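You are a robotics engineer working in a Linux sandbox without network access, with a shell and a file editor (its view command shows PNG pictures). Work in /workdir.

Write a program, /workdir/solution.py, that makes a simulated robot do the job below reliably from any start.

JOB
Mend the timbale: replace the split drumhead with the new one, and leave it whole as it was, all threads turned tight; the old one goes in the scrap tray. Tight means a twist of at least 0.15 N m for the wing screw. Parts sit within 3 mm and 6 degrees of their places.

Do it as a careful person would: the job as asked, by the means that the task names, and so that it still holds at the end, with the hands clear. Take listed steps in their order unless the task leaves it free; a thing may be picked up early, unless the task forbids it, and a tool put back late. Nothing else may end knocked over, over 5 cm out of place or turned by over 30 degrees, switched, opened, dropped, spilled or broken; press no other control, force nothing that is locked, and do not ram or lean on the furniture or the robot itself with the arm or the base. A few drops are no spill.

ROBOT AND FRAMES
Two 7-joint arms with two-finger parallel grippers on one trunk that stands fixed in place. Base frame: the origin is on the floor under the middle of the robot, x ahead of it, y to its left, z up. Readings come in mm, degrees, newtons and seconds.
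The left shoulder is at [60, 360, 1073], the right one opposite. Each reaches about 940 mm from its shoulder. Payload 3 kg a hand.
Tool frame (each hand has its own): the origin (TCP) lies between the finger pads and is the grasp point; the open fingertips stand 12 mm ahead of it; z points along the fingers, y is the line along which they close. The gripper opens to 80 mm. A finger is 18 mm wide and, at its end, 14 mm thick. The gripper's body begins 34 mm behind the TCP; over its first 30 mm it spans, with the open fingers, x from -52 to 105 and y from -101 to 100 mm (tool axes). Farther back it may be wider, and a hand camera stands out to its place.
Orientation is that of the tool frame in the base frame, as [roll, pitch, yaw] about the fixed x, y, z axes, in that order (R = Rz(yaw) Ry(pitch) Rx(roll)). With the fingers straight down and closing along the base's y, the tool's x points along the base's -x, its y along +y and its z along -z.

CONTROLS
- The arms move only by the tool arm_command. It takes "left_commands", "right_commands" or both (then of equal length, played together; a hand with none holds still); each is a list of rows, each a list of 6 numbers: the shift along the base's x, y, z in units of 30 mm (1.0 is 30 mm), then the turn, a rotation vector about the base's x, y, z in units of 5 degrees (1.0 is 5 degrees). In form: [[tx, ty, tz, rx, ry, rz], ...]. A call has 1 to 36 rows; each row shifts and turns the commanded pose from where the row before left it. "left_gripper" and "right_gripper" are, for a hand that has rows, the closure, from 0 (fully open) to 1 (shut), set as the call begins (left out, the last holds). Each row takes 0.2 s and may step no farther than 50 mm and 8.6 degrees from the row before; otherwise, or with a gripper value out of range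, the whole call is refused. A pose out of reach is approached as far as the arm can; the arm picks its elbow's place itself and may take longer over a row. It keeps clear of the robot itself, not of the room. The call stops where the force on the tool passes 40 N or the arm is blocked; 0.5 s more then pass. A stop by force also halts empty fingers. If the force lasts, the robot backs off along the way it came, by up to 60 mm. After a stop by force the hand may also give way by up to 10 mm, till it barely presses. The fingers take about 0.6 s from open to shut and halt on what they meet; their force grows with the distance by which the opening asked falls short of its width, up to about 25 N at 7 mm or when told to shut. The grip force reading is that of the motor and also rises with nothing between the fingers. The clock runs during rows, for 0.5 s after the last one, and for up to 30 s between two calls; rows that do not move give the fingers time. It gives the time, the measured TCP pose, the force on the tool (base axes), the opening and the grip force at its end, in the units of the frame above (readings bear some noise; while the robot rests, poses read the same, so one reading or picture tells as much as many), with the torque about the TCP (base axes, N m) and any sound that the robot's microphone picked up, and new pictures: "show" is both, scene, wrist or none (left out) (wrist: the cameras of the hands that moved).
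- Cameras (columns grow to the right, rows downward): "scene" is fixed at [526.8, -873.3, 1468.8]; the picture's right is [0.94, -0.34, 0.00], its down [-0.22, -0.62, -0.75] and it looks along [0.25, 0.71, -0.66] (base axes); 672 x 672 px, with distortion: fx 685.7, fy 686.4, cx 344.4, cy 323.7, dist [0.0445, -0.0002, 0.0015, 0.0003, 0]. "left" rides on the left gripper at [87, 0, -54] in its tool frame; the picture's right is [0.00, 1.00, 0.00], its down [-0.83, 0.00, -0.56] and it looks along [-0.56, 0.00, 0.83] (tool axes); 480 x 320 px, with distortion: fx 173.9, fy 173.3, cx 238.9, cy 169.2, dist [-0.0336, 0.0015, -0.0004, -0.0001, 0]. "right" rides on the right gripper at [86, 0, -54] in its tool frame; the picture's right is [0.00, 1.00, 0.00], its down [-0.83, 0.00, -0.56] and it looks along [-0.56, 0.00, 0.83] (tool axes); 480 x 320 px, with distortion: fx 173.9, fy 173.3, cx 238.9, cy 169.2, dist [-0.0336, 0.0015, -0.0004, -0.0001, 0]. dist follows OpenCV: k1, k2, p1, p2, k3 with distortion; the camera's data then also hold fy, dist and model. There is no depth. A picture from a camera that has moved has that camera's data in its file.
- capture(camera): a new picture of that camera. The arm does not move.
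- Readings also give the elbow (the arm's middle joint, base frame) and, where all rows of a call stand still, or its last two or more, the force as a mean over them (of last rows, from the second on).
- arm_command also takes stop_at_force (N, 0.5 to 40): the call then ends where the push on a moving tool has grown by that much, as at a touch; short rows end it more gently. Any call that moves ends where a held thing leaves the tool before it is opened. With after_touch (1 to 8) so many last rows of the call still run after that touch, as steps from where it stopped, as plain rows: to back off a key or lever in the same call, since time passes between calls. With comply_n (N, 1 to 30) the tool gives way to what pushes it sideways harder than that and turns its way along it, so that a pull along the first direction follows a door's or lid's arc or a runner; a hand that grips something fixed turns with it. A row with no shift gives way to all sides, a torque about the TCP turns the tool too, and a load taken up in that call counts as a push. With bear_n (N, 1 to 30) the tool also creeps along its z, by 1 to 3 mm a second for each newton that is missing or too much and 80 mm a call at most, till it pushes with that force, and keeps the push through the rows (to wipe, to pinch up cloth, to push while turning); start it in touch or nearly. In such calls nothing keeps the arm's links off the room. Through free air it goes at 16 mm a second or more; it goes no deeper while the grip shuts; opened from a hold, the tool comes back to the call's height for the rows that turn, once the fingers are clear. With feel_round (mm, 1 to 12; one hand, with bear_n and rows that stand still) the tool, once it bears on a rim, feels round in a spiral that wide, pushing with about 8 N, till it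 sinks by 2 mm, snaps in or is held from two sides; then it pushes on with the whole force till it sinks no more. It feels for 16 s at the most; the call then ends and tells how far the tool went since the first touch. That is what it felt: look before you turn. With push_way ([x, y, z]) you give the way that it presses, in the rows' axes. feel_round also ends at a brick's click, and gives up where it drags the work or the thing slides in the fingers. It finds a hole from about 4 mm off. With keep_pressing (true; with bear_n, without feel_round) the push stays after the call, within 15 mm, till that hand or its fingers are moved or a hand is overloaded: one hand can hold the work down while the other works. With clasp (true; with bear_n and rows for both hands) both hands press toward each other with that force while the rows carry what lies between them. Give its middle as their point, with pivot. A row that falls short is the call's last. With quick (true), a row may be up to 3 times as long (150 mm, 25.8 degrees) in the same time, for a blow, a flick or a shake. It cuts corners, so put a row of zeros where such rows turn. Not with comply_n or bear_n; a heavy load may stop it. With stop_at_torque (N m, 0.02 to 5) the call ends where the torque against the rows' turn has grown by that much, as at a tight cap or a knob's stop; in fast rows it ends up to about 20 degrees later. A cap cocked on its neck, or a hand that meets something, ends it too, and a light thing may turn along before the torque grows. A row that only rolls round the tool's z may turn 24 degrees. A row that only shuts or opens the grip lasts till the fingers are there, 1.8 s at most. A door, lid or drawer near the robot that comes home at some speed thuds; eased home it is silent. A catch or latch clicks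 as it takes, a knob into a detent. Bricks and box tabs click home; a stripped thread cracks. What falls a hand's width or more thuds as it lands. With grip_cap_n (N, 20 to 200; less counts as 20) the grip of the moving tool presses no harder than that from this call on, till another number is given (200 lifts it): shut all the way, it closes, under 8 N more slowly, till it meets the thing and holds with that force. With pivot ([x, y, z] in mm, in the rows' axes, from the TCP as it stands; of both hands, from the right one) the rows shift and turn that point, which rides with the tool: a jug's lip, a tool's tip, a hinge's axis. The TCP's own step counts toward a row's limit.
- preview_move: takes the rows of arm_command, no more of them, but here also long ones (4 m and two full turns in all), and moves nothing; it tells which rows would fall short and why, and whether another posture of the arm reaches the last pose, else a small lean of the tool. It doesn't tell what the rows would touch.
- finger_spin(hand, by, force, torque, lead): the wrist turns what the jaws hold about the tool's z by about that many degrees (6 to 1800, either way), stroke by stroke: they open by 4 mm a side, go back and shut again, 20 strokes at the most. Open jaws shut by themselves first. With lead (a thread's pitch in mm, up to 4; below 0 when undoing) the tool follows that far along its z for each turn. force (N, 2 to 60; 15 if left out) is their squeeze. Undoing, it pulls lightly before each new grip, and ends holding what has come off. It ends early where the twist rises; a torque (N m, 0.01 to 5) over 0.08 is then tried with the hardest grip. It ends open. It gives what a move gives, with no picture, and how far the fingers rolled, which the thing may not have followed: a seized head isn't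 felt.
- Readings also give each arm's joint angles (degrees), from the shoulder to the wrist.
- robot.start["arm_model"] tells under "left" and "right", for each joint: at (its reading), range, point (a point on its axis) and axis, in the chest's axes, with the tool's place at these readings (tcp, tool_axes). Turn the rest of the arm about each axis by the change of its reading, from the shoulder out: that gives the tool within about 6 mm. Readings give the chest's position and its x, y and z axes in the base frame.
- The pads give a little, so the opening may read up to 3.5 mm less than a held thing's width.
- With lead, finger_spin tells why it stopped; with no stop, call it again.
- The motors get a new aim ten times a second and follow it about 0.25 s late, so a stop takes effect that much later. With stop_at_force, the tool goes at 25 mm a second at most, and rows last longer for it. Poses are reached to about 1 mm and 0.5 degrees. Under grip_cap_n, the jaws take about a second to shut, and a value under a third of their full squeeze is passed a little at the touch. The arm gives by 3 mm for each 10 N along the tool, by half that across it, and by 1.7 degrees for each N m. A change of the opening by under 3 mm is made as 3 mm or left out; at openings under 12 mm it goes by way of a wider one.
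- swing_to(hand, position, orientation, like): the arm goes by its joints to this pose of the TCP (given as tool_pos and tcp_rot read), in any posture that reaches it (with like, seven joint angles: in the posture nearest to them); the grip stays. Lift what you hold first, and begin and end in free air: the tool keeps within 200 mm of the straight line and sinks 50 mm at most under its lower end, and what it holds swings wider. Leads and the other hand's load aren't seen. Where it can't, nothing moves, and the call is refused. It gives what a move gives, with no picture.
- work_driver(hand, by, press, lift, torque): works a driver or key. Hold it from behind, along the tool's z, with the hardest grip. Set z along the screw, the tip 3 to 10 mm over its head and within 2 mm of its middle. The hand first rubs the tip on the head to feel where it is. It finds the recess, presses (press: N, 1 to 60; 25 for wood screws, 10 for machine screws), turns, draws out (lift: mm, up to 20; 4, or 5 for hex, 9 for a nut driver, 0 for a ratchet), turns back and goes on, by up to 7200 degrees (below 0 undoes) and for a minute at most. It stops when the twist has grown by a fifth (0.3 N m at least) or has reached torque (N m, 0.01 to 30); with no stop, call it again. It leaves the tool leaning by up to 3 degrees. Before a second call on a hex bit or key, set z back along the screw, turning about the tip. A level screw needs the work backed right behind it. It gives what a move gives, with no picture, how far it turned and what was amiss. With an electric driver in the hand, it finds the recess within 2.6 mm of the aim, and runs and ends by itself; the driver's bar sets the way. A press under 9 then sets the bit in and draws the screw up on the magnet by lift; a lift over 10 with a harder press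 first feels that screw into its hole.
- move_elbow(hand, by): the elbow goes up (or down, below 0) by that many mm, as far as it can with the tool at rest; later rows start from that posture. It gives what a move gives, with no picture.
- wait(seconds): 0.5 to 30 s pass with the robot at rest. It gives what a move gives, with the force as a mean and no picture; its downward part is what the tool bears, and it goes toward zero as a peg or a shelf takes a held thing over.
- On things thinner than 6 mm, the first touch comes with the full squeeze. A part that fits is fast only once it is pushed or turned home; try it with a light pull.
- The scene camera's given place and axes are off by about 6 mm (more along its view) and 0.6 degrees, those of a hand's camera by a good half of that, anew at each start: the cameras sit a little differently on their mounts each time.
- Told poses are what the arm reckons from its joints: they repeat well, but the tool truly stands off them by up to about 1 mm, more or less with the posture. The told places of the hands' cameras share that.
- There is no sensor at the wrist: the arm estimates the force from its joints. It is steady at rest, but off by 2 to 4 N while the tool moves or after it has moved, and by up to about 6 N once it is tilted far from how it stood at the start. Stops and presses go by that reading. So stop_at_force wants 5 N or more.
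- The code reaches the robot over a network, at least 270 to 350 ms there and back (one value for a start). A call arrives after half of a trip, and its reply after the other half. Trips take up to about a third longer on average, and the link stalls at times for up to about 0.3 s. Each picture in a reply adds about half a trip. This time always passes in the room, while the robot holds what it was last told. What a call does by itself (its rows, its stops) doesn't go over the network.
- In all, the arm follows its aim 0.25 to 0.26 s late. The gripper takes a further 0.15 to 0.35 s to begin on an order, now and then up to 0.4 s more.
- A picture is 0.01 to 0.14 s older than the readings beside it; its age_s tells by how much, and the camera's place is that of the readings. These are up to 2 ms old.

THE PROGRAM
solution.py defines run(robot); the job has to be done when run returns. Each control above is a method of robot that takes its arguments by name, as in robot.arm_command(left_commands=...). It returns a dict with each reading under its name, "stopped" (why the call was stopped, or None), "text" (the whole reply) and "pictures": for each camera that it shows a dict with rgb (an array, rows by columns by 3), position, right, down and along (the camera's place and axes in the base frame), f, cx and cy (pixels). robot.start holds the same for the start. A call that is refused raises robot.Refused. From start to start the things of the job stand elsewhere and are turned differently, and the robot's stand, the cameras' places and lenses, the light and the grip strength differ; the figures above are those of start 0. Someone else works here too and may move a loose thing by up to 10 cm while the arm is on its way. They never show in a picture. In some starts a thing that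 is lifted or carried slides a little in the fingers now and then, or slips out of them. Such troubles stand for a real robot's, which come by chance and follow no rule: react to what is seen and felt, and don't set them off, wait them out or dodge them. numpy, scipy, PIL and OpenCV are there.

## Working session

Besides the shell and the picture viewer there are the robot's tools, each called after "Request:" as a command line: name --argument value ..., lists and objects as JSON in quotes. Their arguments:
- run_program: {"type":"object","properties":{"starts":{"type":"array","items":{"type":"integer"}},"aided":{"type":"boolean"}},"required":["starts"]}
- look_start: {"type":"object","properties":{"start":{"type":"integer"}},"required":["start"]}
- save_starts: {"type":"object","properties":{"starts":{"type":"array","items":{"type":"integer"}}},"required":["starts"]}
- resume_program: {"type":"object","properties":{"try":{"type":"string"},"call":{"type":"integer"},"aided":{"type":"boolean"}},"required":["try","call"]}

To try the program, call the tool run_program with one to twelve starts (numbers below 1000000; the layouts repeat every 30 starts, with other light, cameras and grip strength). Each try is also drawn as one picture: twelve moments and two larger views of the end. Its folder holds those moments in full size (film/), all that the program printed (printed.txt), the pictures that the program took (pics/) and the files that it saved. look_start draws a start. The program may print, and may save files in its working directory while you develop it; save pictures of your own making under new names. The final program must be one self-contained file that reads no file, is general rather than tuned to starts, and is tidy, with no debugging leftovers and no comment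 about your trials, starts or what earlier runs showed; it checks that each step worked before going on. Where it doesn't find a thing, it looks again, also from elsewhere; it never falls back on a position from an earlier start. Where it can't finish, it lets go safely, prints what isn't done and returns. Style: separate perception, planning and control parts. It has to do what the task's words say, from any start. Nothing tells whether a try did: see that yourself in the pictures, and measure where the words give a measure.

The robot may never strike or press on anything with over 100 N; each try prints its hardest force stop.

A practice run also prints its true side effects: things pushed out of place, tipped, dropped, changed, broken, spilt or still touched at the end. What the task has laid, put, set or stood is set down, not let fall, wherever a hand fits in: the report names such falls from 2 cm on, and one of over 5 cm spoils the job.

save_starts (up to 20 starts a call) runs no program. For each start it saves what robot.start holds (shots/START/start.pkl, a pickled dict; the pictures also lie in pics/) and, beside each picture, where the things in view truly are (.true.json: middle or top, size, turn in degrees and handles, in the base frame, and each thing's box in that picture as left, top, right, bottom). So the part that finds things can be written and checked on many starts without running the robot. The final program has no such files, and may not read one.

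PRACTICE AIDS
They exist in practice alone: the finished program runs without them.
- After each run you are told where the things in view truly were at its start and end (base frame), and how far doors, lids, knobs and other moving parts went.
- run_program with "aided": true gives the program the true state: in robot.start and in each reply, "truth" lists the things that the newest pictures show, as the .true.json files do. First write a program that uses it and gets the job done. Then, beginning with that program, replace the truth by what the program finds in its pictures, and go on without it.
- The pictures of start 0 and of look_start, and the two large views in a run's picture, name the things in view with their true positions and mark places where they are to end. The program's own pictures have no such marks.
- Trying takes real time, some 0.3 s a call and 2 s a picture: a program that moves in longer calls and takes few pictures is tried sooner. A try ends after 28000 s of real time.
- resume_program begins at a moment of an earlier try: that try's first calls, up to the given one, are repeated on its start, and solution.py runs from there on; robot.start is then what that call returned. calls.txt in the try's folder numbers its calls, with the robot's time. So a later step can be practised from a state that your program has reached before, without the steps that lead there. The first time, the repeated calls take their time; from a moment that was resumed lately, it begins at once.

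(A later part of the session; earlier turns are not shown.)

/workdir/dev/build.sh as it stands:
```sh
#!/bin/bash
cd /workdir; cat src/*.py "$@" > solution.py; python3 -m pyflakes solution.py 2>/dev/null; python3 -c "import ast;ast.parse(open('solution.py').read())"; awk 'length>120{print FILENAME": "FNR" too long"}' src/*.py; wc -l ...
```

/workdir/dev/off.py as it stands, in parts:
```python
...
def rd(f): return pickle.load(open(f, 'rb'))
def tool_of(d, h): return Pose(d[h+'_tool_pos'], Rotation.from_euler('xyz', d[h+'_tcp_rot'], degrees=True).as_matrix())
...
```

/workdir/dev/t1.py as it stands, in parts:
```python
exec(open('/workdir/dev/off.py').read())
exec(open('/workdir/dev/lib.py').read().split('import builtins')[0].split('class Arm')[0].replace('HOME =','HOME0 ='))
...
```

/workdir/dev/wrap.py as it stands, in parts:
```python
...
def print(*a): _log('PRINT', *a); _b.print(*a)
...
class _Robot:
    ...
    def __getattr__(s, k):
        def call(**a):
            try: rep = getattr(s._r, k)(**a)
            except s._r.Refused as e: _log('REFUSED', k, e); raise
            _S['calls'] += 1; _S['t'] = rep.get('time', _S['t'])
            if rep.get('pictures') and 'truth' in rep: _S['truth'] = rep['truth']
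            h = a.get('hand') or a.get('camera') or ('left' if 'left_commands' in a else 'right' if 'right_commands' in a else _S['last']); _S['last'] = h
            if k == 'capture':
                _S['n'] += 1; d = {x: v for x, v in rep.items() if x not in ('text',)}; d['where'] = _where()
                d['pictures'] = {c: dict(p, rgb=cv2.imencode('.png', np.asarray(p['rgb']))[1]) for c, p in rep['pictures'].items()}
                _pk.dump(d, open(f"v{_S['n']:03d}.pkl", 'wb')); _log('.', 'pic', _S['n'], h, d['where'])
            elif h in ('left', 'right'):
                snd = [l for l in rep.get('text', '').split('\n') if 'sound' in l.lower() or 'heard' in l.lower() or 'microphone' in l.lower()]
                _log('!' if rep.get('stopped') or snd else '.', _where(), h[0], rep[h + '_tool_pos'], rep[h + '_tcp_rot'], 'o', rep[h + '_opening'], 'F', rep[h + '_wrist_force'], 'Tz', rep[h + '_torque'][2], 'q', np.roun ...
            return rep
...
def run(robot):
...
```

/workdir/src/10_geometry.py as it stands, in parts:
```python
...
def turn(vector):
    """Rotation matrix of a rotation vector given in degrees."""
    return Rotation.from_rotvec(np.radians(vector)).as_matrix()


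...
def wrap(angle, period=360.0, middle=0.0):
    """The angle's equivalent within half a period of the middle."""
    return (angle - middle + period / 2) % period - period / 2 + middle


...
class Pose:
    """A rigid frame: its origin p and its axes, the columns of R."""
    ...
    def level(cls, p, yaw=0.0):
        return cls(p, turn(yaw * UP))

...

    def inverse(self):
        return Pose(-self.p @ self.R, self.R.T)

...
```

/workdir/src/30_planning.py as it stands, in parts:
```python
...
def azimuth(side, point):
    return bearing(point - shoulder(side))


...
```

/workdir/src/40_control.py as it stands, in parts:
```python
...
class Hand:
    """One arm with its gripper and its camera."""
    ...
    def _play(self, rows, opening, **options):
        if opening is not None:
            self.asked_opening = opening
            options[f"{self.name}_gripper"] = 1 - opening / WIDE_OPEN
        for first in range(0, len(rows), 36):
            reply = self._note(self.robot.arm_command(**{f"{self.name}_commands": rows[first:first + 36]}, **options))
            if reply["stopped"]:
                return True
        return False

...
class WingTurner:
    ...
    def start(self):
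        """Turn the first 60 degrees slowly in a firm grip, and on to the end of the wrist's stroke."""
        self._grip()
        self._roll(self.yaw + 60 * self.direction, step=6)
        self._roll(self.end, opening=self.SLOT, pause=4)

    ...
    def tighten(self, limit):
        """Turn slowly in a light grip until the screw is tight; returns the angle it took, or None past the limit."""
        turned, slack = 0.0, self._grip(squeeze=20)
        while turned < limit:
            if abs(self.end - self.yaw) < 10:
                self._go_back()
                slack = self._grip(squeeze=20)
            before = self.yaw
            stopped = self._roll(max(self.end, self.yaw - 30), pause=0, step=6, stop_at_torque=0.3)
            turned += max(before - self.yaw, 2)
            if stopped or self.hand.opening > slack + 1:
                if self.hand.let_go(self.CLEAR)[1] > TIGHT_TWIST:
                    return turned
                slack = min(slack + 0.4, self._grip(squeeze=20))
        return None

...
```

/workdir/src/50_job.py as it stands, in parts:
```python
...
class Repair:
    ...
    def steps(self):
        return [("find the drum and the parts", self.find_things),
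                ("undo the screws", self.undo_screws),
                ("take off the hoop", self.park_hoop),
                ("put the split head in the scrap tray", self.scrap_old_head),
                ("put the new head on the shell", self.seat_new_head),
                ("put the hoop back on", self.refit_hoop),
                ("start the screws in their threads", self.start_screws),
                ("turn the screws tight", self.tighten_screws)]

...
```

```bash
cd /workdir; sed -i "s/_S\['truth'\] = rep\['truth'\]/_S['truth'] = [t for t in rep['truth'] if 'centre' in t and 'foot_top_z' in t]/" dev/wrap.py; dev/build.sh dev/wrap.py; cut -c1-190 runs/017_start0/log.txt | head -24; grep -h SEE runs/017_start[39]/log.txt | cut -c1-200
```

```text
src/22_fit.py: 104 too long
src/50_job.py: 19 too long
1254 solution.py
   1     2.5 . find_things>search>go_home>swing l [449.9, 420.1, 1050.5] [179.9, 0.2, 180.0] o 80.0 F [-1.8, 0.5, 0.0] Tz 0.01 q [ -8 -26   0 148   0  57  -8] 
   2     4.5 . find_things>search>survey>move l [560.0, 269.2, 1079.5] [179.9, -0.4, -179.8] o 80.0 F [-0.3, 1.4, -0.7] Tz 0.06 q [ -1  -7  11 125   2  62   9] 
   3     4.5 . pic 1 left find_things>search>survey>look
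   4     7.0 . find_things>search>go_home>swing r [449.7, -420.0, 1050.1] [179.8, -0.1, -179.9] o 80.0 F [-0.2, 1.7, 1.2] Tz -0.18 q [ -8 -26   0 148   0  58  -9] 
   5     8.8 . find_things>search>survey>move r [560.5, -269.3, 1080.2] [-179.9, -0.1, -180.0] o 80.0 F [1.4, 0.4, 0.9] Tz -0.09 q [ -1  -7  11 125   1  62   9] 
   6     8.8 . pic 2 right find_things>search>survey>look
   6     8.8 SEE find_hoop [ 710.4 -129.4  830. ] yaw 0.1 tilt 1.3 err [ 0.4  0.6 -2.3] dyaw 0.1 | true [ 710.  -130.   832.3] tilt 0 cpu 8.0
   7    19.7 . find_things>measure>hand_for>go_home>swing l [449.7, 420.4, 1050.2] [179.9, 0.2, -180.0] o 80.0 F [-0.9, 0.8, -1.0] Tz -0.1 q [-10 -26   1 148   0  57  -9] 
   8    22.0 . find_things>measure>survey>move r [710.1, -130.5, 942.3] [-179.7, 0.1, 179.9] o 80.0 F [-0.4, 0.5, 0.1] Tz -0.05 q [ 8 33 13 92 -9 56 25] 
   9    22.0 . pic 3 right find_things>measure>survey>look
  10    26.3 . find_things>measure>survey>move r [710.7, -129.0, 941.7] [179.9, 0.0, -91.9] o 80.0 F [-0.3, -0.2, 1.6] Tz -0.29 q [ -3  36  28  91 -18  58 -58] 
  11    26.3 . pic 4 right find_things>measure>survey>look
  12    30.4 . find_things>measure>survey>move r [710.4, -128.9, 942.6] [179.7, -0.2, -4.8] o 80.0 F [-0.4, 0.3, -0.3] Tz -0.25 q [ -14   41   43   91  -31   61 -138] 
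  13    30.4 . pic 5 right find_things>measure>survey>look
  13    30.4 SEE locate_hoop [ 710.4 -129.6  832. ] yaw 0.1 tilt 0.1 err [ 0.4  0.4 -0.3] dyaw 0.1 | true [ 710.  -130.   832.3] tilt 0 cpu 0.5
  14    34.5 . find_things>search>survey>move l [560.3, 269.5, 1080.1] [-179.8, -0.3, -179.9] o 80.0 F [-1.1, 0.2, -1.8] Tz 0.13 q [ -2  -7  12 125   2  62   9] 
  15    34.5 . pic 6 left find_things>search>survey>look
  16    36.8 . find_things>search>go_home>swing>rise>move r [710.5, -129.7, 1019.7] [-179.6, 0.3, -5.1] o 80.0 F [0.7, 1.1, 0.5] Tz -0.17 q [ -16   36   46   86  -26   69 -141] 
  17    41.1 . find_things>search>go_home>swing r [449.9, -419.7, 1049.7] [-179.9, 0.2, -179.9] o 80.0 F [1.4, 1.3, 0.8] Tz -0.17 q [ -9 -26   0 148   0  57  -9] 
  18    43.0 . find_things>search>survey>move r [559.7, -269.8, 1081.1] [-179.8, -0.2, 179.8] o 80.0 F [-0.2, 0.5, -0.5] Tz -0.18 q [ -2  -7  12 125   2  62   9] 
  19    43.0 . pic 7 right find_things>search>survey>look
  19    43.0 SEE find_head [821.9 191.  780.6] yaw 0.0 tilt 1.2 err [-3.1  1.   2. ] dyaw 0.0 | true [825.  190.  778.6] tilt 0 cpu 0.8
  19    43.0 Traceback (most recent call last):
  File "solution.py", line 1249, in run
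   6     9.2 SEE find_hoop [709.8 -32.2 834. ] yaw -0.2 tilt 1.0 err [-0.2 -2.2  1.7] dyaw -0.2 | true [710.  -30.  832.3] tilt 0 cpu 7.8
  13    30.2 SEE locate_hoop [711.  -30.5 833.1] yaw -0.1 tilt 1.0 err [ 1.  -0.5  0.8] dyaw -0.1 | true [710.  -30.  832.3] tilt 0 cpu 0.4
  19    41.5 SEE find_head [821.3 288.2 780.4] yaw 0.0 tilt 1.0 err [-3.7 -1.8  1.8] dyaw 0.0 | true [825.  290.  778.6] tilt 0 cpu 0.7
    if not _S['depth']: _log('SEE', name, None if r is None else f'{r.p} yaw {r.yaw:.1f} tilt {r.tilt:.1f}', _truth(name.split('_')[1], r), f'cpu {_t.process_time() - t0:.1f}')
   6     9.8 SEE find_hoop [709.7  69.9 831. ] yaw 0.6 tilt 1.3 err [-0.3 -0.1 -1.3] dyaw 0.6 | true [710.   70.  832.3] tilt 0 cpu 7.8
  13    32.8 SEE locate_hoop [709.2  70.1 831.7] yaw -0.2 tilt 0.3 err [-0.8  0.1 -0.6] dyaw -0.2 | true [710.   70.  832.3] tilt 0 cpu 0.6
  19    44.0 SEE find_head [822.8 390.  777.5] yaw 0.0 tilt 1.4 err [-2.2  0.  -1.2] dyaw 0.0 | true [825.  390.  778.6] tilt 0 cpu 0.6
    if not _S['depth']: _log('SEE', name, None if r is None else f'{r.p} yaw {r.yaw:.1f} tilt {r.tilt:.1f}', _truth(name.split('_')[1], r), f'cpu {_t.process_time() - t0:.1f}')
```

Request:
run_program --starts '[0,3,9]' --aided true

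```text
start 0: the program ran to its end; ended at 645 s after 229 calls; force stops 0; side effects: none; picture: runs/018_start0/film.png
truly, at the start (base frame, mm): new drumhead middle [825.0, 190.0, 784.0], turned -90.0 degrees; drum hoop middle [710.0, -130.0, 843.0], turned -90.0 degrees; wing screw middle [780.0, -200.0, 834.0], turned -90.0 degrees; wing screw middle [780.0, -60.0, 834.0], turned -90.0 degrees; wing screw middle [640.0, -60.0, 835.0], turned -90.0 degrees; wing screw middle [640.0, -200.0, 835.0], turned -90.0 degrees; split drumhead middle [710.0, -130.0, 836.0], turned -90.0 degrees; scrap tray top [820.0, -455.0, 753.0], turned -90.0 degrees; timbale shell middle [710.0, -130.0, 794.0], turned -90.0 degrees
truly, at the end (base frame, mm): new drumhead middle [825.0, 190.0, 784.0], turned -90.0 degrees; drum hoop middle [650.0, 155.0, 790.0], turned -91.0 degrees; wing screw middle [721.0, 84.0, 786.0], turned -35.0 degrees; wing screw middle [721.0, 224.0, 786.0], turned 155.0 degrees; wing screw middle [581.0, 225.0, 781.0], turned 163.0 degrees; wing screw middle [579.0, 85.0, 781.0], turned 149.0 degrees; split drumhead middle [711.0, -130.0, 835.0], turned -90.0 degrees; scrap tray top [820.0, -455.0, 753.0], turned -90.0 degrees; timbale shell middle [710.0, -130.0, 794.0], turned -90.0 degrees; drum board middle [760.0, -130.0, 759.0], turned -90.0 degrees; scrap tray middle [820.0, -455.0, 760.0], turned -90.0 degrees; blue synth lead middle [736.0, 455.0, 742.0]
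CRASH  self.measure(self.old_head, hand), -hand.side * 88, self.board)
    ~~~~~~~~~^^^^^^^^^^^^^^^^^^^^^^^^^^^^^^^^^^^^^^^^^^^^^^^^^^^^^^^^^^^^^^^^^^^^^^
  File "solution.py", line 964, in pick_head
    hand.advance(ready + 40 * UP - 20 * heading(course), step=25, opening=WIDE_OPEN)
                 ~~~~~~~~~~~~~~~~^~~~~~~~~~~~~~~~~~~~~~
TypeError: unsupported operand type(s) for -: 'Pose' and 'float'

start 3: the program ran to its end; ended at 623 s after 235 calls; force stops 0; side effects: none; picture: runs/018_start3/film.png
truly, at the start (base frame, mm): new drumhead middle [825.0, 290.0, 784.0], turned -90.0 degrees; drum hoop middle [710.0, -30.0, 843.0], turned -90.0 degrees; wing screw middle [780.0, -100.0, 834.0], turned -90.0 degrees; wing screw middle [780.0, 40.0, 834.0], turned -90.0 degrees; wing screw middle [640.0, 40.0, 835.0], turned -90.0 degrees; wing screw middle [640.0, -100.0, 835.0], turned -90.0 degrees; split drumhead middle [710.0, -30.0, 836.0], turned -90.0 degrees; scrap tray top [820.0, -355.0, 753.0], turned -90.0 degrees; timbale shell middle [710.0, -30.0, 794.0], turned -90.0 degrees; scrap tray middle [820.0, -355.0, 760.0], turned -90.0 degrees; drum board middle [760.0, -30.0, 759.0], turned -90.0 degrees; orange synth lead middle [736.0, -615.0, 742.0]; orange synth plug middle [838.0, -594.0, 745.0], turned -46.0 degrees
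truly, at the end (base frame, mm): new drumhead middle [825.0, 290.0, 784.0], turned -90.0 degrees; drum hoop middle [649.0, 256.0, 790.0], turned -90.0 degrees; wing screw middle [720.0, 184.0, 786.0], turned 152.0 degrees; wing screw middle [721.0, 324.0, 786.0], turned -162.0 degrees; wing screw middle [580.0, 325.0, 781.0], turned -166.0 degrees; wing screw middle [579.0, 185.0, 781.0], turned 159.0 degrees; split drumhead middle [709.0, -28.0, 835.0], turned -90.0 degrees; scrap tray top [820.0, -355.0, 753.0], turned -90.0 degrees; timbale shell middle [709.0, -29.0, 794.0], turned -90.0 degrees; drum board middle [760.0, -30.0, 759.0], turned -90.0 degrees; scrap tray middle [820.0, -355.0, 760.0], turned -90.0 degrees; blue synth lead middle [736.0, 555.0, 742.0]
CRASH  self.measure(self.old_head, hand), -hand.side * 88, self.board)
    ~~~~~~~~~^^^^^^^^^^^^^^^^^^^^^^^^^^^^^^^^^^^^^^^^^^^^^^^^^^^^^^^^^^^^^^^^^^^^^^
  File "solution.py", line 964, in pick_head
    hand.advance(ready + 40 * UP - 20 * heading(course), step=25, opening=WIDE_OPEN)
                 ~~~~~~~~~~~~~~~~^~~~~~~~~~~~~~~~~~~~~~
TypeError: unsupported operand type(s) for -: 'Pose' and 'float'

start 9: the program ran to its end; ended at 608 s after 231 calls; force stops 0; side effects: none; picture: runs/018_start9/film.png
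truly, at the start (base frame, mm): new drumhead middle [825.0, 390.0, 784.0], turned -90.0 degrees; drum hoop middle [710.0, 70.0, 843.0], turned -90.0 degrees; wing screw middle [780.0, 0.0, 834.0], turned -90.0 degrees; wing screw middle [780.0, 140.0, 834.0], turned -90.0 degrees; wing screw middle [640.0, 140.0, 835.0], turned -90.0 degrees; wing screw middle [640.0, 0.0, 835.0], turned -90.0 degrees; split drumhead middle [710.0, 70.0, 836.0], turned -90.0 degrees; scrap tray top [820.0, -255.0, 753.0], turned -90.0 degrees; scrap tray middle [820.0, -255.0, 760.0], turned -90.0 degrees; timbale shell middle [710.0, 70.0, 794.0], turned -90.0 degrees; drum board middle [760.0, 70.0, 759.0], turned -90.0 degrees; orange synth lead middle [735.0, -515.0, 742.0]
truly, at the end (base frame, mm): new drumhead middle [825.0, 390.0, 784.0], turned -90.0 degrees; drum hoop middle [650.0, 355.0, 790.0], turned -90.0 degrees; wing screw middle [721.0, 284.0, 786.0], turned 159.0 degrees; wing screw middle [721.0, 425.0, 786.0], turned -153.0 degrees; wing screw middle [581.0, 424.0, 781.0], turned -157.0 degrees; wing screw middle [581.0, 284.0, 781.0], turned -167.0 degrees; split drumhead middle [709.0, 71.0, 835.0], turned -90.0 degrees; scrap tray top [820.0, -255.0, 753.0], turned -90.0 degrees; timbale shell middle [710.0, 70.0, 794.0], turned -90.0 degrees; drum board middle [760.0, 70.0, 759.0], turned -90.0 degrees; scrap tray middle [820.0, -255.0, 760.0], turned -90.0 degrees
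CRASH  self.measure(self.old_head, hand), -hand.side * 88, self.board)
    ~~~~~~~~~^^^^^^^^^^^^^^^^^^^^^^^^^^^^^^^^^^^^^^^^^^^^^^^^^^^^^^^^^^^^^^^^^^^^^^
  File "solution.py", line 964, in pick_head
    hand.advance(ready + 40 * UP - 20 * heading(course), step=25, opening=WIDE_OPEN)
                 ~~~~~~~~~~~~~~~~^~~~~~~~~~~~~~~~~~~~~~
TypeError: unsupported operand type(s) for -: 'Pose' and 'float'
```

```bash
cd /workdir; python3 - <<'E'
import re
p='/workdir/src/10_geometry.py'; s=open(p).read()
if '__sub__' not in s:
    s=s.replace('''    def inverse(self):''','''    def __sub__(self, shift):
        return Pose(self.p - shift, self.R)

    def inverse(self):''')
open(p,'w').write(s)
for f in ('26_find','30_planning','40_control','50_job'):
    p=f'/workdir/src/{f}.py'; s=open(p).read(); s=s.replace(' + -',' - '); open(p,'w').write(s)
E
for s in 0 3 9; do echo == $s; grep -E 'SEE|RES|TROUBLE|REFUSED| ! ' runs/018_start$s/log.txt | cut -c1-170; done
```

```text
== 0
   6     8.8 SEE find_hoop [ 709.9 -128.3  830.5] yaw -0.3 tilt 1.1 err [-0.1  1.7 -1.8] dyaw -0.3 | true [ 710.  -130.   832.3] tilt 0 cpu 7.2
  13    29.4 SEE locate_hoop [ 710.3 -129.5  831.8] yaw 0.2 tilt 0.2 err [ 0.3  0.5 -0.5] dyaw 0.2 | true [ 710.  -130.   832.3] tilt 0 cpu 0.5
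  19    42.0 SEE find_head [821.6 191.3 780.2] yaw 0.0 tilt 0.7 err [-3.4  1.3  1.5] dyaw 0.0 | true [825.  190.  778.6] tilt 0 cpu 0.7
  19    42.0 SEE find_tray [ 821.3 -452.8  770.8] yaw 0.1 tilt 0.0  cpu 0.1
  19    42.0 SEE find_rack [645.1 156.5 778.8] yaw 0.0 tilt 0.0  cpu 0.1
  26    57.1 SEE locate_wing [780.4 -59.6 870.8] yaw 90.0 tilt 0.2 err [ 0.4  0.4 -1.2] dyaw -0.0 | true [780. -60. 872.] tilt 0 cpu 0.2
  61   171.9 RES let_go (0.1, 0.009999999999999981)
  69   187.2 SEE locate_wing [ 640.6 -198.9  871.1] yaw 90.2 tilt 0.3 err [ 0.6  0.1 -0.9] dyaw 0.2 | true [ 640. -199.  872.] tilt 0 cpu 0.2
 104   302.4 RES let_go (-0.09999999999999998, 0.0)
 112   317.2 SEE locate_wing [640.9 -59.  871.2] yaw 90.2 tilt 0.4 err [-0.1 -0.  -0.8] dyaw 0.2 | true [641. -59. 872.] tilt 0 cpu 0.2
 147   429.5 RES let_go (0.3, 0.010000000000000009)
 155   445.0 SEE locate_wing [ 780.  -199.3  871.2] yaw 89.7 tilt 0.2 err [-0.   0.7 -0.8] dyaw -0.3 | true [ 780. -200.  872.] tilt 0 cpu 0.2
 190   562.9 RES let_go (0.09999999999999998, -0.010000000000000009)
 196   574.4 SEE locate_rack [645.2 155.  778.8] yaw -0.4 tilt 0.0  cpu 0.1
 202   586.3 SEE locate_hoop [ 711.2 -129.4  830.7] yaw -0.0 tilt 0.3 err [ 0.2  0.6 -1.6] dyaw -0.0 | true [ 711.  -130.   832.3] tilt 0 cpu 0.5
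 219   625.2 SEE locate_hoop [651.2 155.5 778.1] yaw -1.0 tilt 0.4 err [ 1.2  0.5 -1.2] dyaw -0.0 | true [650.  155.  779.3] tilt 0 cpu 0.6
 223   635.6 SEE locate_tray [ 820.9 -455.8  770.8] yaw 0.3 tilt 0.0 err [ 0.9 -0.8 -0.2] dyaw 0.3 | true [ 820. -455.  771.] tilt 0 cpu 0.1
 225   639.2 SEE locate_head [ 709.9 -128.9  830.4] yaw -0.0 tilt 0.1 err [-1.1  1.1  0.7] dyaw 0.0 | true [ 711.  -130.   829.6] tilt 0 cpu 0.1
== 3
   6    10.5 SEE find_hoop [709.2 -32.5 834. ] yaw -0.2 tilt 0.8 err [-0.8 -2.5  1.7] dyaw -0.2 | true [710.  -30.  832.3] tilt 0 cpu 7.5
  13    31.7 SEE locate_hoop [710.2 -29.2 832. ] yaw 0.0 tilt 0.9 err [ 0.2  0.8 -0.3] dyaw 0.0 | true [710.  -30.  832.3] tilt 0 cpu 0.5
  19    43.0 SEE find_head [821.2 287.3 780.6] yaw 0.0 tilt 1.2 err [-3.8 -2.7  2. ] dyaw 0.0 | true [825.  290.  778.6] tilt 0 cpu 0.8
  19    43.0 SEE find_tray [ 821.3 -355.4  771. ] yaw 0.1 tilt 0.0 err [ 1.3 -0.4  0. ] dyaw 0.1 | true [ 820. -355.  771.] tilt 0 cpu 0.1
  19    43.0 SEE find_rack [643.4 254.2 779. ] yaw -0.4 tilt 0.0  cpu 0.1
  26    57.7 SEE locate_wing [779.8  40.3 872.2] yaw 90.8 tilt 0.5 err [-0.2  0.3  0.2] dyaw 0.8 | true [780.  40. 872.] tilt 0 cpu 0.2
  61   166.1 RES let_go (0.5, -0.10999999999999999)
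  71   185.8 SEE locate_wing [640.6 -99.8 871.5] yaw 90.0 tilt 1.1 err [ 0.6  0.2 -0.5] dyaw -0.0 | true [ 640. -100.  872.] tilt 0 cpu 0.2
 106   293.9 RES let_go (0.20000000000000007, 0.0)
 116   313.9 SEE locate_wing [639.1  40.5 872. ] yaw 89.1 tilt 0.1 err [-0.9  0.5  0. ] dyaw -0.9 | true [640.  40. 872.] tilt 0 cpu 0.2
 151   418.5 RES let_go (0.10000000000000009, -0.010000000000000009)
 161   436.3 SEE locate_wing [779.7 -98.8 871.3] yaw 90.0 tilt 1.2 err [-0.3  0.2 -0.7] dyaw 0.0 | true [780. -99. 872.] tilt 0 cpu 0.2
 196   544.7 RES let_go (0.20000000000000007, -0.009999999999999995)
 202   555.1 SEE locate_rack [644.6 255.4 779. ] yaw -0.4 tilt 0.0  cpu 0.1
 208   565.6 SEE locate_hoop [709.1 -27.8 832.6] yaw -0.1 tilt 0.2 err [-0.9  1.2  0.3] dyaw -0.1 | true [710.  -29.  832.3] tilt 0 cpu 0.5
 225   602.8 SEE locate_hoop [648.3 256.7 779. ] yaw -0.9 tilt 0.6 err [-0.7  0.7 -0.3] dyaw -0.9 | true [649.  256.  779.3] tilt 0 cpu 0.3
 229   612.9 SEE locate_tray [ 821.2 -355.6  771. ] yaw 0.0 tilt 0.0 err [ 1.2 -0.6  0. ] dyaw 0.0 | true [ 820. -355.  771.] tilt 0 cpu 0.1
 231   616.5 SEE locate_head [708.7 -28.4 830. ] yaw -0.1 tilt 0.6 err [-0.3 -0.4  0.4] dyaw 0.0 | true [709.  -28.  829.6] tilt 0 cpu 0.1
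== 9
   6    10.4 SEE find_hoop [709.5  69.5 830.5] yaw 0.9 tilt 1.2 err [-0.5 -0.5 -1.8] dyaw 0.9 | true [710.   70.  832.3] tilt 0 cpu 6.2
  13    31.2 SEE locate_hoop [709.3  70.2 831.7] yaw -0.4 tilt 0.4 err [-0.7  0.2 -0.6] dyaw -0.4 | true [710.   70.  832.3] tilt 0 cpu 0.4
  19    42.2 SEE find_head [822.3 389.8 777.5] yaw 0.0 tilt 1.5 err [-2.7 -0.2 -1.1] dyaw 0.0 | true [825.  390.  778.6] tilt 0 cpu 0.8
  19    42.2 SEE find_tray [ 820.9 -257.4  770.7] yaw -0.0 tilt 0.0 err [ 0.9 -2.4 -0.3] dyaw -0.0 | true [ 820. -255.  771.] tilt 0 cpu 0.1
  19    42.2 SEE find_rack [643.1 355.5 778.7] yaw -0.4 tilt 0.0  cpu 0.1
  26    56.6 SEE locate_wing [779.2 139.8 871.3] yaw 90.8 tilt 0.6 err [-0.8 -0.2 -0.7] dyaw 0.8 | true [780. 140. 872.] tilt 0 cpu 0.2
  61   164.1 RES let_go (-0.5, -0.04000000000000001)
  69   177.2 SEE locate_wing [638.8   0.4 872. ] yaw 90.3 tilt 0.8 err [-1.2  0.4 -0. ] dyaw 0.3 | true [640.   0. 872.] tilt 0 cpu 0.2
 104   284.8 RES let_go (0.20000000000000007, 0.0)
 112   296.5 SEE locate_wing [638.8 140.2 872. ] yaw 88.5 tilt 0.6 err [-1.2  0.2  0. ] dyaw -0.5 | true [640. 140. 872.] tilt 0 cpu 0.2
 147   404.9 RES let_go (0.30000000000000004, 0.0)
 157   423.2 SEE locate_wing [778.7   0.4 871.7] yaw 88.9 tilt 0.4 err [-0.3  0.4 -0.3] dyaw -1.1 | true [779.   0. 872.] tilt 0 cpu 0.2
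 192   530.1 RES let_go (0.09999999999999987, 0.0)
 198   540.3 SEE locate_rack [644.3 355.4 778.7] yaw -0.4 tilt 0.0  cpu 0.1
 204   550.6 SEE locate_hoop [708.5  71.  832.1] yaw 0.2 tilt 0.3 err [-0.5  0.  -0.2] dyaw 0.2 | true [709.   71.  832.3] tilt 0 cpu 0.5
 221   587.9 SEE locate_hoop [649.7 355.9 778.6] yaw -0.4 tilt 0.3 err [-0.3  0.9 -0.7] dyaw -0.4 | true [650.  355.  779.3] tilt 0 cpu 0.5
 225   598.6 SEE locate_tray [ 820.  -257.   770.7] yaw 0.1 tilt 0.0 err [-0.  -2.  -0.3] dyaw 0.1 | true [ 820. -255.  771.] tilt 0 cpu 0.1
 227   601.9 SEE locate_head [708.7  70.7 829.8] yaw 0.2 tilt 0.3 err [-0.3 -0.3  0.2] dyaw 0.0 | true [709.   71.  829.6] tilt 0 cpu 0.1
```

```bash
cd /workdir; grep -v ' pic ' runs/018_start9/log.txt | sed -n '24,42p' | cut -c1-200; echo ...; grep -v ' pic ' runs/018_start9/log.txt | grep -E 'move_hoop|pick_head' | cut -c1-200
```

```text
  28    62.6 . undo_screws>undo_screw>reach_wing>__init__>advance l [778.7, 140.4, 869.7] [-179.9, 0.0, 90.4] o 35.9 F [-0.7, -0.5, -1.0] Tz 0.02 q [  1  53  24  72 -22  60 -62] 
  29    64.0 . undo_screws>undo_screw>start>_grip>jaws l [779.4, 140.9, 869.8] [-180.0, 0.0, 90.4] o 5.4 F [0.7, 0.1, -1.2] Tz -0.09 q [  1  53  24  72 -22  60 -62] 
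  30    67.3 . undo_screws>undo_screw>start>_roll>roll l [778.6, 140.3, 869.8] [-179.9, -0.1, 150.9] o 5.4 F [-1.2, 2.9, -0.4] Tz -0.04 q [  8  51  14  72 -12  58  -6] 
  31    69.5 . undo_screws>undo_screw>start>_roll>roll l [779.8, 139.2, 870.5] [-179.9, -0.1, -151.6] o 8.9 F [-0.6, 1.9, -1.2] Tz -0.24 q [13 50  5 72 -5 58 48] 
  32    73.0 . undo_screws>undo_screw>spin>_go_back>_roll>roll l [778.5, 139.4, 871.0] [180.0, -0.2, 27.4] o 35.6 F [-0.6, 0.0, -0.6] Tz -0.21 q [  -5   56   34   71  -31   62 -121] 
  33    77.1 . undo_screws>undo_screw>spin>_roll>roll l [780.0, 140.1, 869.7] [179.9, 0.3, -151.8] o 9.5 F [0.3, -1.2, -0.2] Tz -0.11 q [14 50  4 72 -4 58 47] 
  34    80.3 . undo_screws>undo_screw>spin>_go_back>_roll>roll l [779.0, 139.9, 870.5] [-179.9, -0.4, 27.9] o 36.5 F [-0.4, -0.8, -0.9] Tz -0.06 q [  -5   56   34   71  -31   62 -121] 
  35    83.6 . undo_screws>undo_screw>spin>_roll>roll l [779.2, 139.7, 870.0] [-180.0, 0.0, -151.7] o 8.9 F [-0.5, -1.3, -1.8] Tz -0.15 q [14 50  4 72 -4 58 47] 
  36    87.1 . undo_screws>undo_screw>spin>_go_back>_roll>roll l [778.9, 139.3, 870.4] [-179.9, 0.0, 27.5] o 35.9 F [-1.2, -1.8, -0.1] Tz -0.13 q [  -6   56   35   71  -32   62 -121] 
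  37    91.3 . undo_screws>undo_screw>spin>_roll>roll l [779.5, 140.2, 870.8] [179.9, 0.4, -151.9] o 9.7 F [0.0, 0.2, -0.9] Tz -0.07 q [14 50  5 72 -5 58 48] 
  38    94.4 . undo_screws>undo_screw>spin>_go_back>_roll>roll l [779.3, 139.4, 870.0] [180.0, -0.3, 27.7] o 35.6 F [0.4, -0.2, -0.6] Tz -0.23 q [  -5   56   33   71  -31   62 -121] 
  39    97.6 . undo_screws>undo_screw>spin>_roll>roll l [779.3, 140.0, 870.2] [-179.8, 0.5, -151.3] o 7.0 F [2.9, -0.6, -1.6] Tz -0.24 q [14 50  4 73 -4 57 48] 
  40   100.8 . undo_screws>undo_screw>spin>_go_back>_roll>roll l [778.6, 140.2, 870.3] [179.6, -0.2, 27.4] o 35.9 F [1.0, -1.0, -1.5] Tz -0.04 q [  -6   56   34   72  -32   61 -121] 
  41   104.7 . undo_screws>undo_screw>spin>_roll>roll l [779.3, 139.5, 870.6] [-179.6, -0.2, -152.0] o 8.9 F [-0.3, 1.8, -0.2] Tz -0.17 q [14 50  5 72 -4 58 47] 
  42   107.8 . undo_screws>undo_screw>spin>_go_back>_roll>roll l [780.1, 139.8, 870.5] [179.7, -0.1, 27.6] o 35.9 F [0.1, -0.3, -0.6] Tz -0.11 q [  -6   56   35   71  -32   62 -121] 
  43   111.6 . undo_screws>undo_screw>spin>_roll>roll l [778.1, 140.0, 869.1] [-179.8, 0.1, -151.7] o 8.9 F [-0.3, -0.8, -0.4] Tz -0.17 q [13 50  6 73 -5 57 48] 
  44   114.7 . undo_screws>undo_screw>spin>_go_back>_roll>roll l [779.6, 139.0, 871.1] [179.9, -0.1, 27.9] o 35.9 F [1.4, -0.6, -0.6] Tz -0.17 q [  -5   56   34   71  -31   62 -121] 
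  45   118.5 . undo_screws>undo_screw>spin>_roll>roll l [779.7, 140.9, 870.0] [179.9, 0.1, -151.6] o 8.4 F [-1.2, 1.0, 0.5] Tz -0.15 q [14 50  5 72 -4 58 47] 
  46   121.5 . undo_screws>undo_screw>spin>_go_back>_roll>roll l [778.3, 138.8, 870.2] [-179.9, 0.0, 27.2] o 36.5 F [-0.5, -0.2, -1.2] Tz -0.16 q [  -6   56   35   71  -32   62 -121] 
...
 205   556.7 . park_hoop>move_hoop>move l [720.1, 151.5, 917.0] [179.9, 0.1, 171.3] o 23.8 F [0.2, -2.1, 0.3] Tz -0.03 q [10 35  9 92 -7 54 13] 
 206   558.2 . park_hoop>move_hoop>advance l [721.2, 151.1, 875.8] [179.4, -0.2, 171.1] o 23.8 F [0.1, -0.4, -0.7] Tz -0.05 q [11 39  8 92 -8 50 13] 
 207   559.9 . park_hoop>move_hoop>advance l [721.2, 151.1, 855.0] [-179.9, -0.5, 171.1] o 23.8 F [-1.5, -0.3, 0.4] Tz 0.01 q [10 41  8 92 -7 48 13] 
 208   561.7 . park_hoop>move_hoop>jaws l [721.3, 151.0, 855.2] [-180.0, -0.4, 171.1] o 1.9 F [-1.3, -0.3, 0.1] Tz -0.02 q [10 41  8 92 -7 48 13] 
 209   564.0 . park_hoop>move_hoop>advance l [720.9, 150.9, 881.3] [179.9, -0.2, 171.1] o 1.9 F [-0.4, 0.2, -5.0] Tz -0.35 q [10 38  9 92 -7 50 13] 
 210   565.8 . park_hoop>move_hoop>carry>advance l [720.8, 151.5, 941.1] [179.8, -0.2, 171.1] o 1.9 F [0.8, 0.0, -3.8] Tz -0.33 q [10 33  9 91 -6 57 12] 
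 211   569.6 . park_hoop>move_hoop>carry>advance l [663.8, 433.9, 940.7] [-179.0, -0.1, 170.8] o 1.9 F [-0.7, -2.2, -3.5] Tz -0.24 q [-11  19   4 113   0  48 -16] 
 212   572.3 . park_hoop>move_hoop>carry>advance l [664.4, 435.5, 824.8] [-178.7, 0.2, 170.4] o 1.9 F [-0.2, -0.3, -2.2] Tz -0.09 q [-10  31   3 114  -1  35 -17] 
 213   575.5 . park_hoop>move_hoop>advance l [662.9, 435.7, 802.7] [-178.4, 0.0, 170.9] o 1.9 F [0.6, -2.2, -0.8] Tz 0.02 q [-10  34   3 113   0  33 -17] 
 214   576.8 . park_hoop>move_hoop>jaws l [662.9, 435.7, 802.7] [-178.3, -0.1, 170.9] o 23.8 F [0.5, -2.1, 0.0] Tz 0.0 q [-10  34   3 113   0  33 -17] 
 215   578.6 . park_hoop>move_hoop>move l [663.2, 434.9, 861.6] [-178.8, -0.1, 170.4] o 23.8 F [0.0, -1.1, -1.4] Tz -0.48 q [-10  27   3 114   0  39 -17] 
 228   604.0 . scrap_old_head>pick_head>swing>rise>move r [708.2, 71.2, 1020.9] [178.1, 2.8, -179.9] o 79.9 F [0.2, -1.0, 0.4] Tz 0.0 q [29 47  9 57 -7 74 36] 
 229   606.8 . scrap_old_head>pick_head>swing r [704.7, -48.9, 1020.4] [104.9, 0.1, 178.2] o 79.9 F [-0.8, 0.8, 1.9] Tz -0.1 q [-21  38  42  99  68  53 -33] 
    pick_head(hand, self.measure(self.old_head, hand), -hand.side * 88, self.board)
  File "solution.py", line 964, in pick_head
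```

```bash
cd /workdir; cat > dev/mock.py <<'E'
exec(open('/workdir/dev/off.py').read())
import sys, inspect
class Ref(Exception): pass
class Mock:
    Refused = Ref
    def __init__(s):
        s.st = rd('/workdir/shots/3/start.pkl'); s.start = s.st; s.P = {h: tool_of(s.st, h) for h in ('left', 'right')}; s.o = dict(left=80., right=80.); s.n = 0; s.t = 0; s.tz = 0; s.fz = 0
    def rep(s, stopped=None):
        d = dict(s.st); d['stopped'] = stopped; s.n += 1
        for h, P in s.P.items():
            d[h+'_tool_pos'] = list(P.p); d[h+'_tcp_rot'] = list(Rotation.from_matrix(P.R).as_euler('xyz', degrees=True)); d[h+'_opening'] = s.o[h]
            sd = 1 if h == 'left' else -1
            d[h+'_joint angles'] = [0]*6 + [wrap(sd*(P.yaw + 180 - azimuth(sd, P.p)), 360, -45) if P.tilt < 45 else -40]
            d[h+'_torque'] = [0, 0, s.tz]; d[h+'_wrist_force'] = [0, 0, s.fz]
        return d
    def arm_command(s, **k):
        W = [f.function for f in inspect.stack(0)]
        for h in s.P:
            if h+'_commands' not in k: continue
            rows = np.array(k[h+'_commands']); assert 1 <= len(rows) <= 36
            if h+'_gripper' in k:
                g = k[h+'_gripper']; assert 0 <= g <= 1
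                s.o[h] = 80*(1-g) if g < 1 else 2.0 if 'move_hoop' in W else 6.2
                s.tz = 0; s.fz = 0
            for r in rows:
                P = s.P[h]; v = r[3:]*5; pure = np.linalg.norm(np.cross(v, P.R[:, 2])) < 0.3
                assert np.linalg.norm(r[:3]*30) <= 50 and np.linalg.norm(v) <= (24 if pure else 8.6), (r, W)
                s.P[h] = Pose(P.p + r[:3]*30, turn(v) @ P.R); s.t += 0.2
            s.t += 0.85
            if 'start_screw' in W and 'is_free' in W and 'advance' in W: s.fz = -8
            if 'stop_at_torque' in k: s.tz = 0.3; return s.rep('torque')
        return s.rep()
    def swing_to(s, hand, position, orientation, like): s.P[hand] = Pose(position, Rotation.from_euler('xyz', orientation, degrees=True).as_matrix()); s.t += 3; return s.rep()
    def capture(s, camera): return s.rep()
    def wait(s, seconds): return s.rep()
y0 = -30
Hand._view = lambda self, reply: None
find_hoop = lambda *a: Pose([710, y0, 832]); find_head = lambda v, l, split: Pose([710, y0, 830] if split else [825, y0+320, 779])
find_tray = lambda *a: Pose([820, y0-325, 771]); find_rack = lambda *a: Pose([645, y0+285, 779])
for n in ('hoop', 'head', 'shell', 'tray', 'rack'): globals()['locate_'+n] = lambda v, g, *a: g
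locate_wing = lambda v, g, *a: Pose.level(g, 37)
exec(open(sys.argv[1]).read()) if len(sys.argv) > 1 else None
m = Mock(); run(m); print(m.n, m.t)
E
python3 dev/mock.py; dev/build.sh dev/wrap.py
```

```text
The timbale is mended.
531 1160.5000000000782
src/22_fit.py: 104 too long
src/50_job.py: 19 too long
1257 solution.py
```

Request:
run_program --starts '[0,3,9,1,5,21]' --aided true

```text
start 0: the program ran to its end; ended at 1222 s after 486 calls; force stops 0; side effects: none; picture: runs/019_start0/film.png
truly, at the start (base frame, mm): new drumhead middle [825.0, 190.0, 784.0], turned -90.0 degrees; drum hoop middle [710.0, -130.0, 843.0], turned -90.0 degrees; wing screw middle [780.0, -200.0, 834.0], turned -90.0 degrees; wing screw middle [780.0, -60.0, 834.0], turned -90.0 degrees; wing screw middle [640.0, -60.0, 835.0], turned -90.0 degrees; wing screw middle [640.0, -200.0, 835.0], turned -90.0 degrees; split drumhead middle [710.0, -130.0, 836.0], turned -90.0 degrees; scrap tray top [820.0, -455.0, 753.0], turned -90.0 degrees; timbale shell middle [710.0, -130.0, 794.0], turned -90.0 degrees
truly, at the end (base frame, mm): new drumhead middle [715.0, -111.0, 835.0], turned -107.0 degrees; drum hoop middle [716.0, -110.0, 843.0], turned -82.0 degrees; wing screw middle [795.0, -170.0, 839.0], turned -26.0 degrees; wing screw middle [774.0, -30.0, 840.0], turned 23.0 degrees; wing screw middle [636.0, -52.0, 840.0], turned 168.0 degrees; wing screw middle [656.0, -190.0, 840.0], turned 160.0 degrees; split drumhead middle [825.0, -451.0, 758.0], turned -135.0 degrees; scrap tray top [821.0, -454.0, 753.0], turned -90.0 degrees; blue synth lead middle [736.0, 455.0, 742.0]
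Stopped because the right hand met something in its way. Not done: start the screws in their threads; turn the screws tight.

start 3: the program ran to its end; ended at 1892 s after 745 calls; force stops 1, the hardest at 44 N; side effects: none; picture: runs/019_start3/film.png
truly, at the start (base frame, mm): new drumhead middle [825.0, 290.0, 784.0], turned -90.0 degrees; drum hoop middle [710.0, -30.0, 843.0], turned -90.0 degrees; wing screw middle [780.0, -100.0, 834.0], turned -90.0 degrees; wing screw middle [780.0, 40.0, 834.0], turned -90.0 degrees; wing screw middle [640.0, 40.0, 835.0], turned -90.0 degrees; wing screw middle [640.0, -100.0, 835.0], turned -90.0 degrees; split drumhead middle [710.0, -30.0, 836.0], turned -90.0 degrees; scrap tray top [820.0, -355.0, 753.0], turned -90.0 degrees; timbale shell middle [710.0, -30.0, 794.0], turned -90.0 degrees; scrap tray middle [820.0, -355.0, 760.0], turned -90.0 degrees; drum board middle [760.0, -30.0, 759.0], turned -90.0 degrees; orange synth lead middle [736.0, -615.0, 742.0]; orange synth plug middle [838.0, -594.0, 745.0], turned -46.0 degrees
truly, at the end (base frame, mm): new drumhead middle [708.0, -8.0, 836.0], turned 120.0 degrees; drum hoop middle [709.0, -9.0, 843.0], turned 145.0 degrees; wing screw middle [610.0, -27.0, 840.0], turned 34.0 degrees; wing screw middle [727.0, -106.0, 834.0], turned 176.0 degrees; wing screw middle [806.0, 9.0, 835.0], turned -78.0 degrees; wing screw middle [691.0, 89.0, 836.0], turned -143.0 degrees; split drumhead middle [827.0, -346.0, 758.0], turned -134.0 degrees; scrap tray top [817.0, -355.0, 753.0], turned -90.0 degrees; blue synth lead middle [736.0, 555.0, 742.0]
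Stopped because the fingers do not hold a wing screw. Not done: start the screws in their threads; turn the screws tight.

start 9: the program ran to its end; ended at 761 s after 313 calls; force stops 0; side effects: none; picture: runs/019_start9/film.png
truly, at the start (base frame, mm): new drumhead middle [825.0, 390.0, 784.0], turned -90.0 degrees; drum hoop middle [710.0, 70.0, 843.0], turned -90.0 degrees; wing screw middle [780.0, 0.0, 834.0], turned -90.0 degrees; wing screw middle [780.0, 140.0, 834.0], turned -90.0 degrees; wing screw middle [640.0, 140.0, 835.0], turned -90.0 degrees; wing screw middle [640.0, 0.0, 835.0], turned -90.0 degrees; split drumhead middle [710.0, 70.0, 836.0], turned -90.0 degrees; scrap tray top [820.0, -255.0, 753.0], turned -90.0 degrees; scrap tray middle [820.0, -255.0, 760.0], turned -90.0 degrees; timbale shell middle [710.0, 70.0, 794.0], turned -90.0 degrees; drum board middle [760.0, 70.0, 759.0], turned -90.0 degrees; orange synth lead middle [735.0, -515.0, 742.0]
truly, at the end (base frame, mm): new drumhead middle [825.0, 390.0, 784.0], turned -90.0 degrees; drum hoop middle [650.0, 356.0, 790.0], turned -91.0 degrees; wing screw middle [719.0, 284.0, 786.0], turned 161.0 degrees; wing screw middle [721.0, 426.0, 786.0], turned -154.0 degrees; wing screw middle [582.0, 426.0, 781.0], turned -157.0 degrees; wing screw middle [579.0, 286.0, 781.0], turned -167.0 degrees; split drumhead middle [826.0, -249.0, 758.0], turned -135.0 degrees; scrap tray top [821.0, -254.0, 753.0], turned -90.0 degrees; orange synth lead middle [735.0, -515.0, 742.0]
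Stopped because the left hand cannot reach its goal. Not done: put the new head on the shell; put the hoop back on; start the screws in their threads; turn the screws tight.

start 1: the program ran to its end; ended at 1322 s after 551 calls; force stops 0; side effects: none; picture: runs/019_start1/film.png
truly, at the start (base frame, mm): new drumhead middle [825.0, 240.0, 784.0], turned -90.0 degrees; drum hoop middle [710.0, -80.0, 843.0], turned -90.0 degrees; wing screw middle [780.0, -150.0, 834.0], turned -90.0 degrees; wing screw middle [780.0, -10.0, 834.0], turned -90.0 degrees; wing screw middle [640.0, -10.0, 835.0], turned -90.0 degrees; wing screw middle [640.0, -150.0, 835.0], turned -90.0 degrees; split drumhead middle [710.0, -80.0, 836.0], turned -90.0 degrees; scrap tray top [820.0, -405.0, 753.0], turned -90.0 degrees; timbale shell middle [710.0, -80.0, 794.0], turned -90.0 degrees; scrap tray middle [820.0, -405.0, 760.0], turned -90.0 degrees; drum board middle [760.0, -80.0, 759.0], turned -90.0 degrees; blue synth lead middle [736.0, 505.0, 742.0]
truly, at the end (base frame, mm): new drumhead middle [709.0, -81.0, 835.0], turned -114.0 degrees; drum hoop middle [710.0, -81.0, 843.0], turned -89.0 degrees; wing screw middle [780.0, -150.0, 839.0], turned 151.0 degrees; wing screw middle [779.0, -11.0, 839.0], turned 116.0 degrees; wing screw middle [639.0, -11.0, 840.0], turned 172.0 degrees; wing screw middle [640.0, -154.0, 842.0], turned 152.0 degrees; split drumhead middle [825.0, -404.0, 758.0], turned -134.0 degrees; scrap tray top [820.0, -405.0, 753.0], turned -90.0 degrees; blue synth lead middle [736.0, 505.0, 742.0]
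Stopped because a wing screw cannot be made out. Not done: start the screws in their threads; turn the screws tight.

start 5: the program ran to its end; ended at 1661 s after 664 calls; force stops 0; side effects: td shell was pushed out of place; picture: runs/019_start5/film.png
truly, at the start (base frame, mm): new drumhead middle [825.0, 340.0, 784.0], turned -90.0 degrees; drum hoop middle [710.0, 20.0, 843.0], turned -90.0 degrees; wing screw middle [780.0, -50.0, 834.0], turned -90.0 degrees; wing screw middle [780.0, 90.0, 834.0], turned -90.0 degrees; wing screw middle [640.0, 90.0, 835.0], turned -90.0 degrees; wing screw middle [640.0, -50.0, 835.0], turned -90.0 degrees; split drumhead middle [710.0, 20.0, 836.0], turned -90.0 degrees; scrap tray top [820.0, -305.0, 753.0], turned -90.0 degrees; timbale shell middle [710.0, 20.0, 794.0], turned -90.0 degrees; scrap tray middle [820.0, -305.0, 760.0], turned -90.0 degrees; drum board middle [760.0, 20.0, 759.0], turned -90.0 degrees
truly, at the end (base frame, mm): new drumhead middle [653.0, 150.0, 836.0], turned 160.0 degrees; drum hoop middle [654.0, 149.0, 843.0], turned -175.0 degrees; wing screw middle [589.0, 75.0, 839.0], turned 73.0 degrees; wing screw middle [729.0, 86.0, 834.0], turned -162.0 degrees; wing screw middle [718.0, 225.0, 840.0], turned 119.0 degrees; wing screw middle [578.0, 214.0, 836.0], turned -96.0 degrees; split drumhead middle [809.0, -275.0, 758.0], turned -134.0 degrees; scrap tray top [803.0, -277.0, 753.0], turned -89.0 degrees; timbale shell middle [653.0, 150.0, 794.0], turned -175.0 degrees; orange synth lead middle [735.0, -565.0, 742.0]
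Stopped because a wing screw cannot be made out. Not done: start the screws in their threads; turn the screws tight.

start 21: the program ran to its end; ended at 1559 s after 663 calls; force stops 0; side effects: none; picture: runs/019_start21/film.png
truly, at the start (base frame, mm): new drumhead middle [825.0, 290.0, 784.0], turned -90.0 degrees; drum hoop middle [710.0, -30.0, 843.0], turned -90.0 degrees; wing screw middle [780.0, -100.0, 834.0], turned -90.0 degrees; wing screw middle [780.0, 40.0, 834.0], turned -90.0 degrees; wing screw middle [640.0, 40.0, 835.0], turned -90.0 degrees; wing screw middle [640.0, -100.0, 835.0], turned -90.0 degrees; split drumhead middle [710.0, -30.0, 836.0], turned -90.0 degrees; scrap tray top [820.0, -355.0, 753.0], turned -90.0 degrees; scrap tray middle [820.0, -355.0, 760.0], turned -90.0 degrees; timbale shell middle [710.0, -30.0, 794.0], turned -90.0 degrees; orange synth lead middle [735.0, -615.0, 742.0]; drum board middle [760.0, -30.0, 759.0], turned -90.0 degrees
truly, at the end (base frame, mm): new drumhead middle [711.0, -27.0, 835.0], turned -115.0 degrees; drum hoop middle [711.0, -26.0, 843.0], turned -89.0 degrees; wing screw middle [781.0, -95.0, 842.0], turned 151.0 degrees; wing screw middle [781.0, 44.0, 840.0], turned -171.0 degrees; wing screw middle [641.0, 44.0, 840.0], turned -166.0 degrees; wing screw middle [642.0, -96.0, 840.0], turned 158.0 degrees; split drumhead middle [832.0, -344.0, 758.0], turned -136.0 degrees; scrap tray top [823.0, -352.0, 753.0], turned -90.0 degrees; blue synth lead middle [736.0, 555.0, 742.0]
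Stopped because a wing screw cannot be made out. Not done: start the screws in their threads; turn the screws tight.
```

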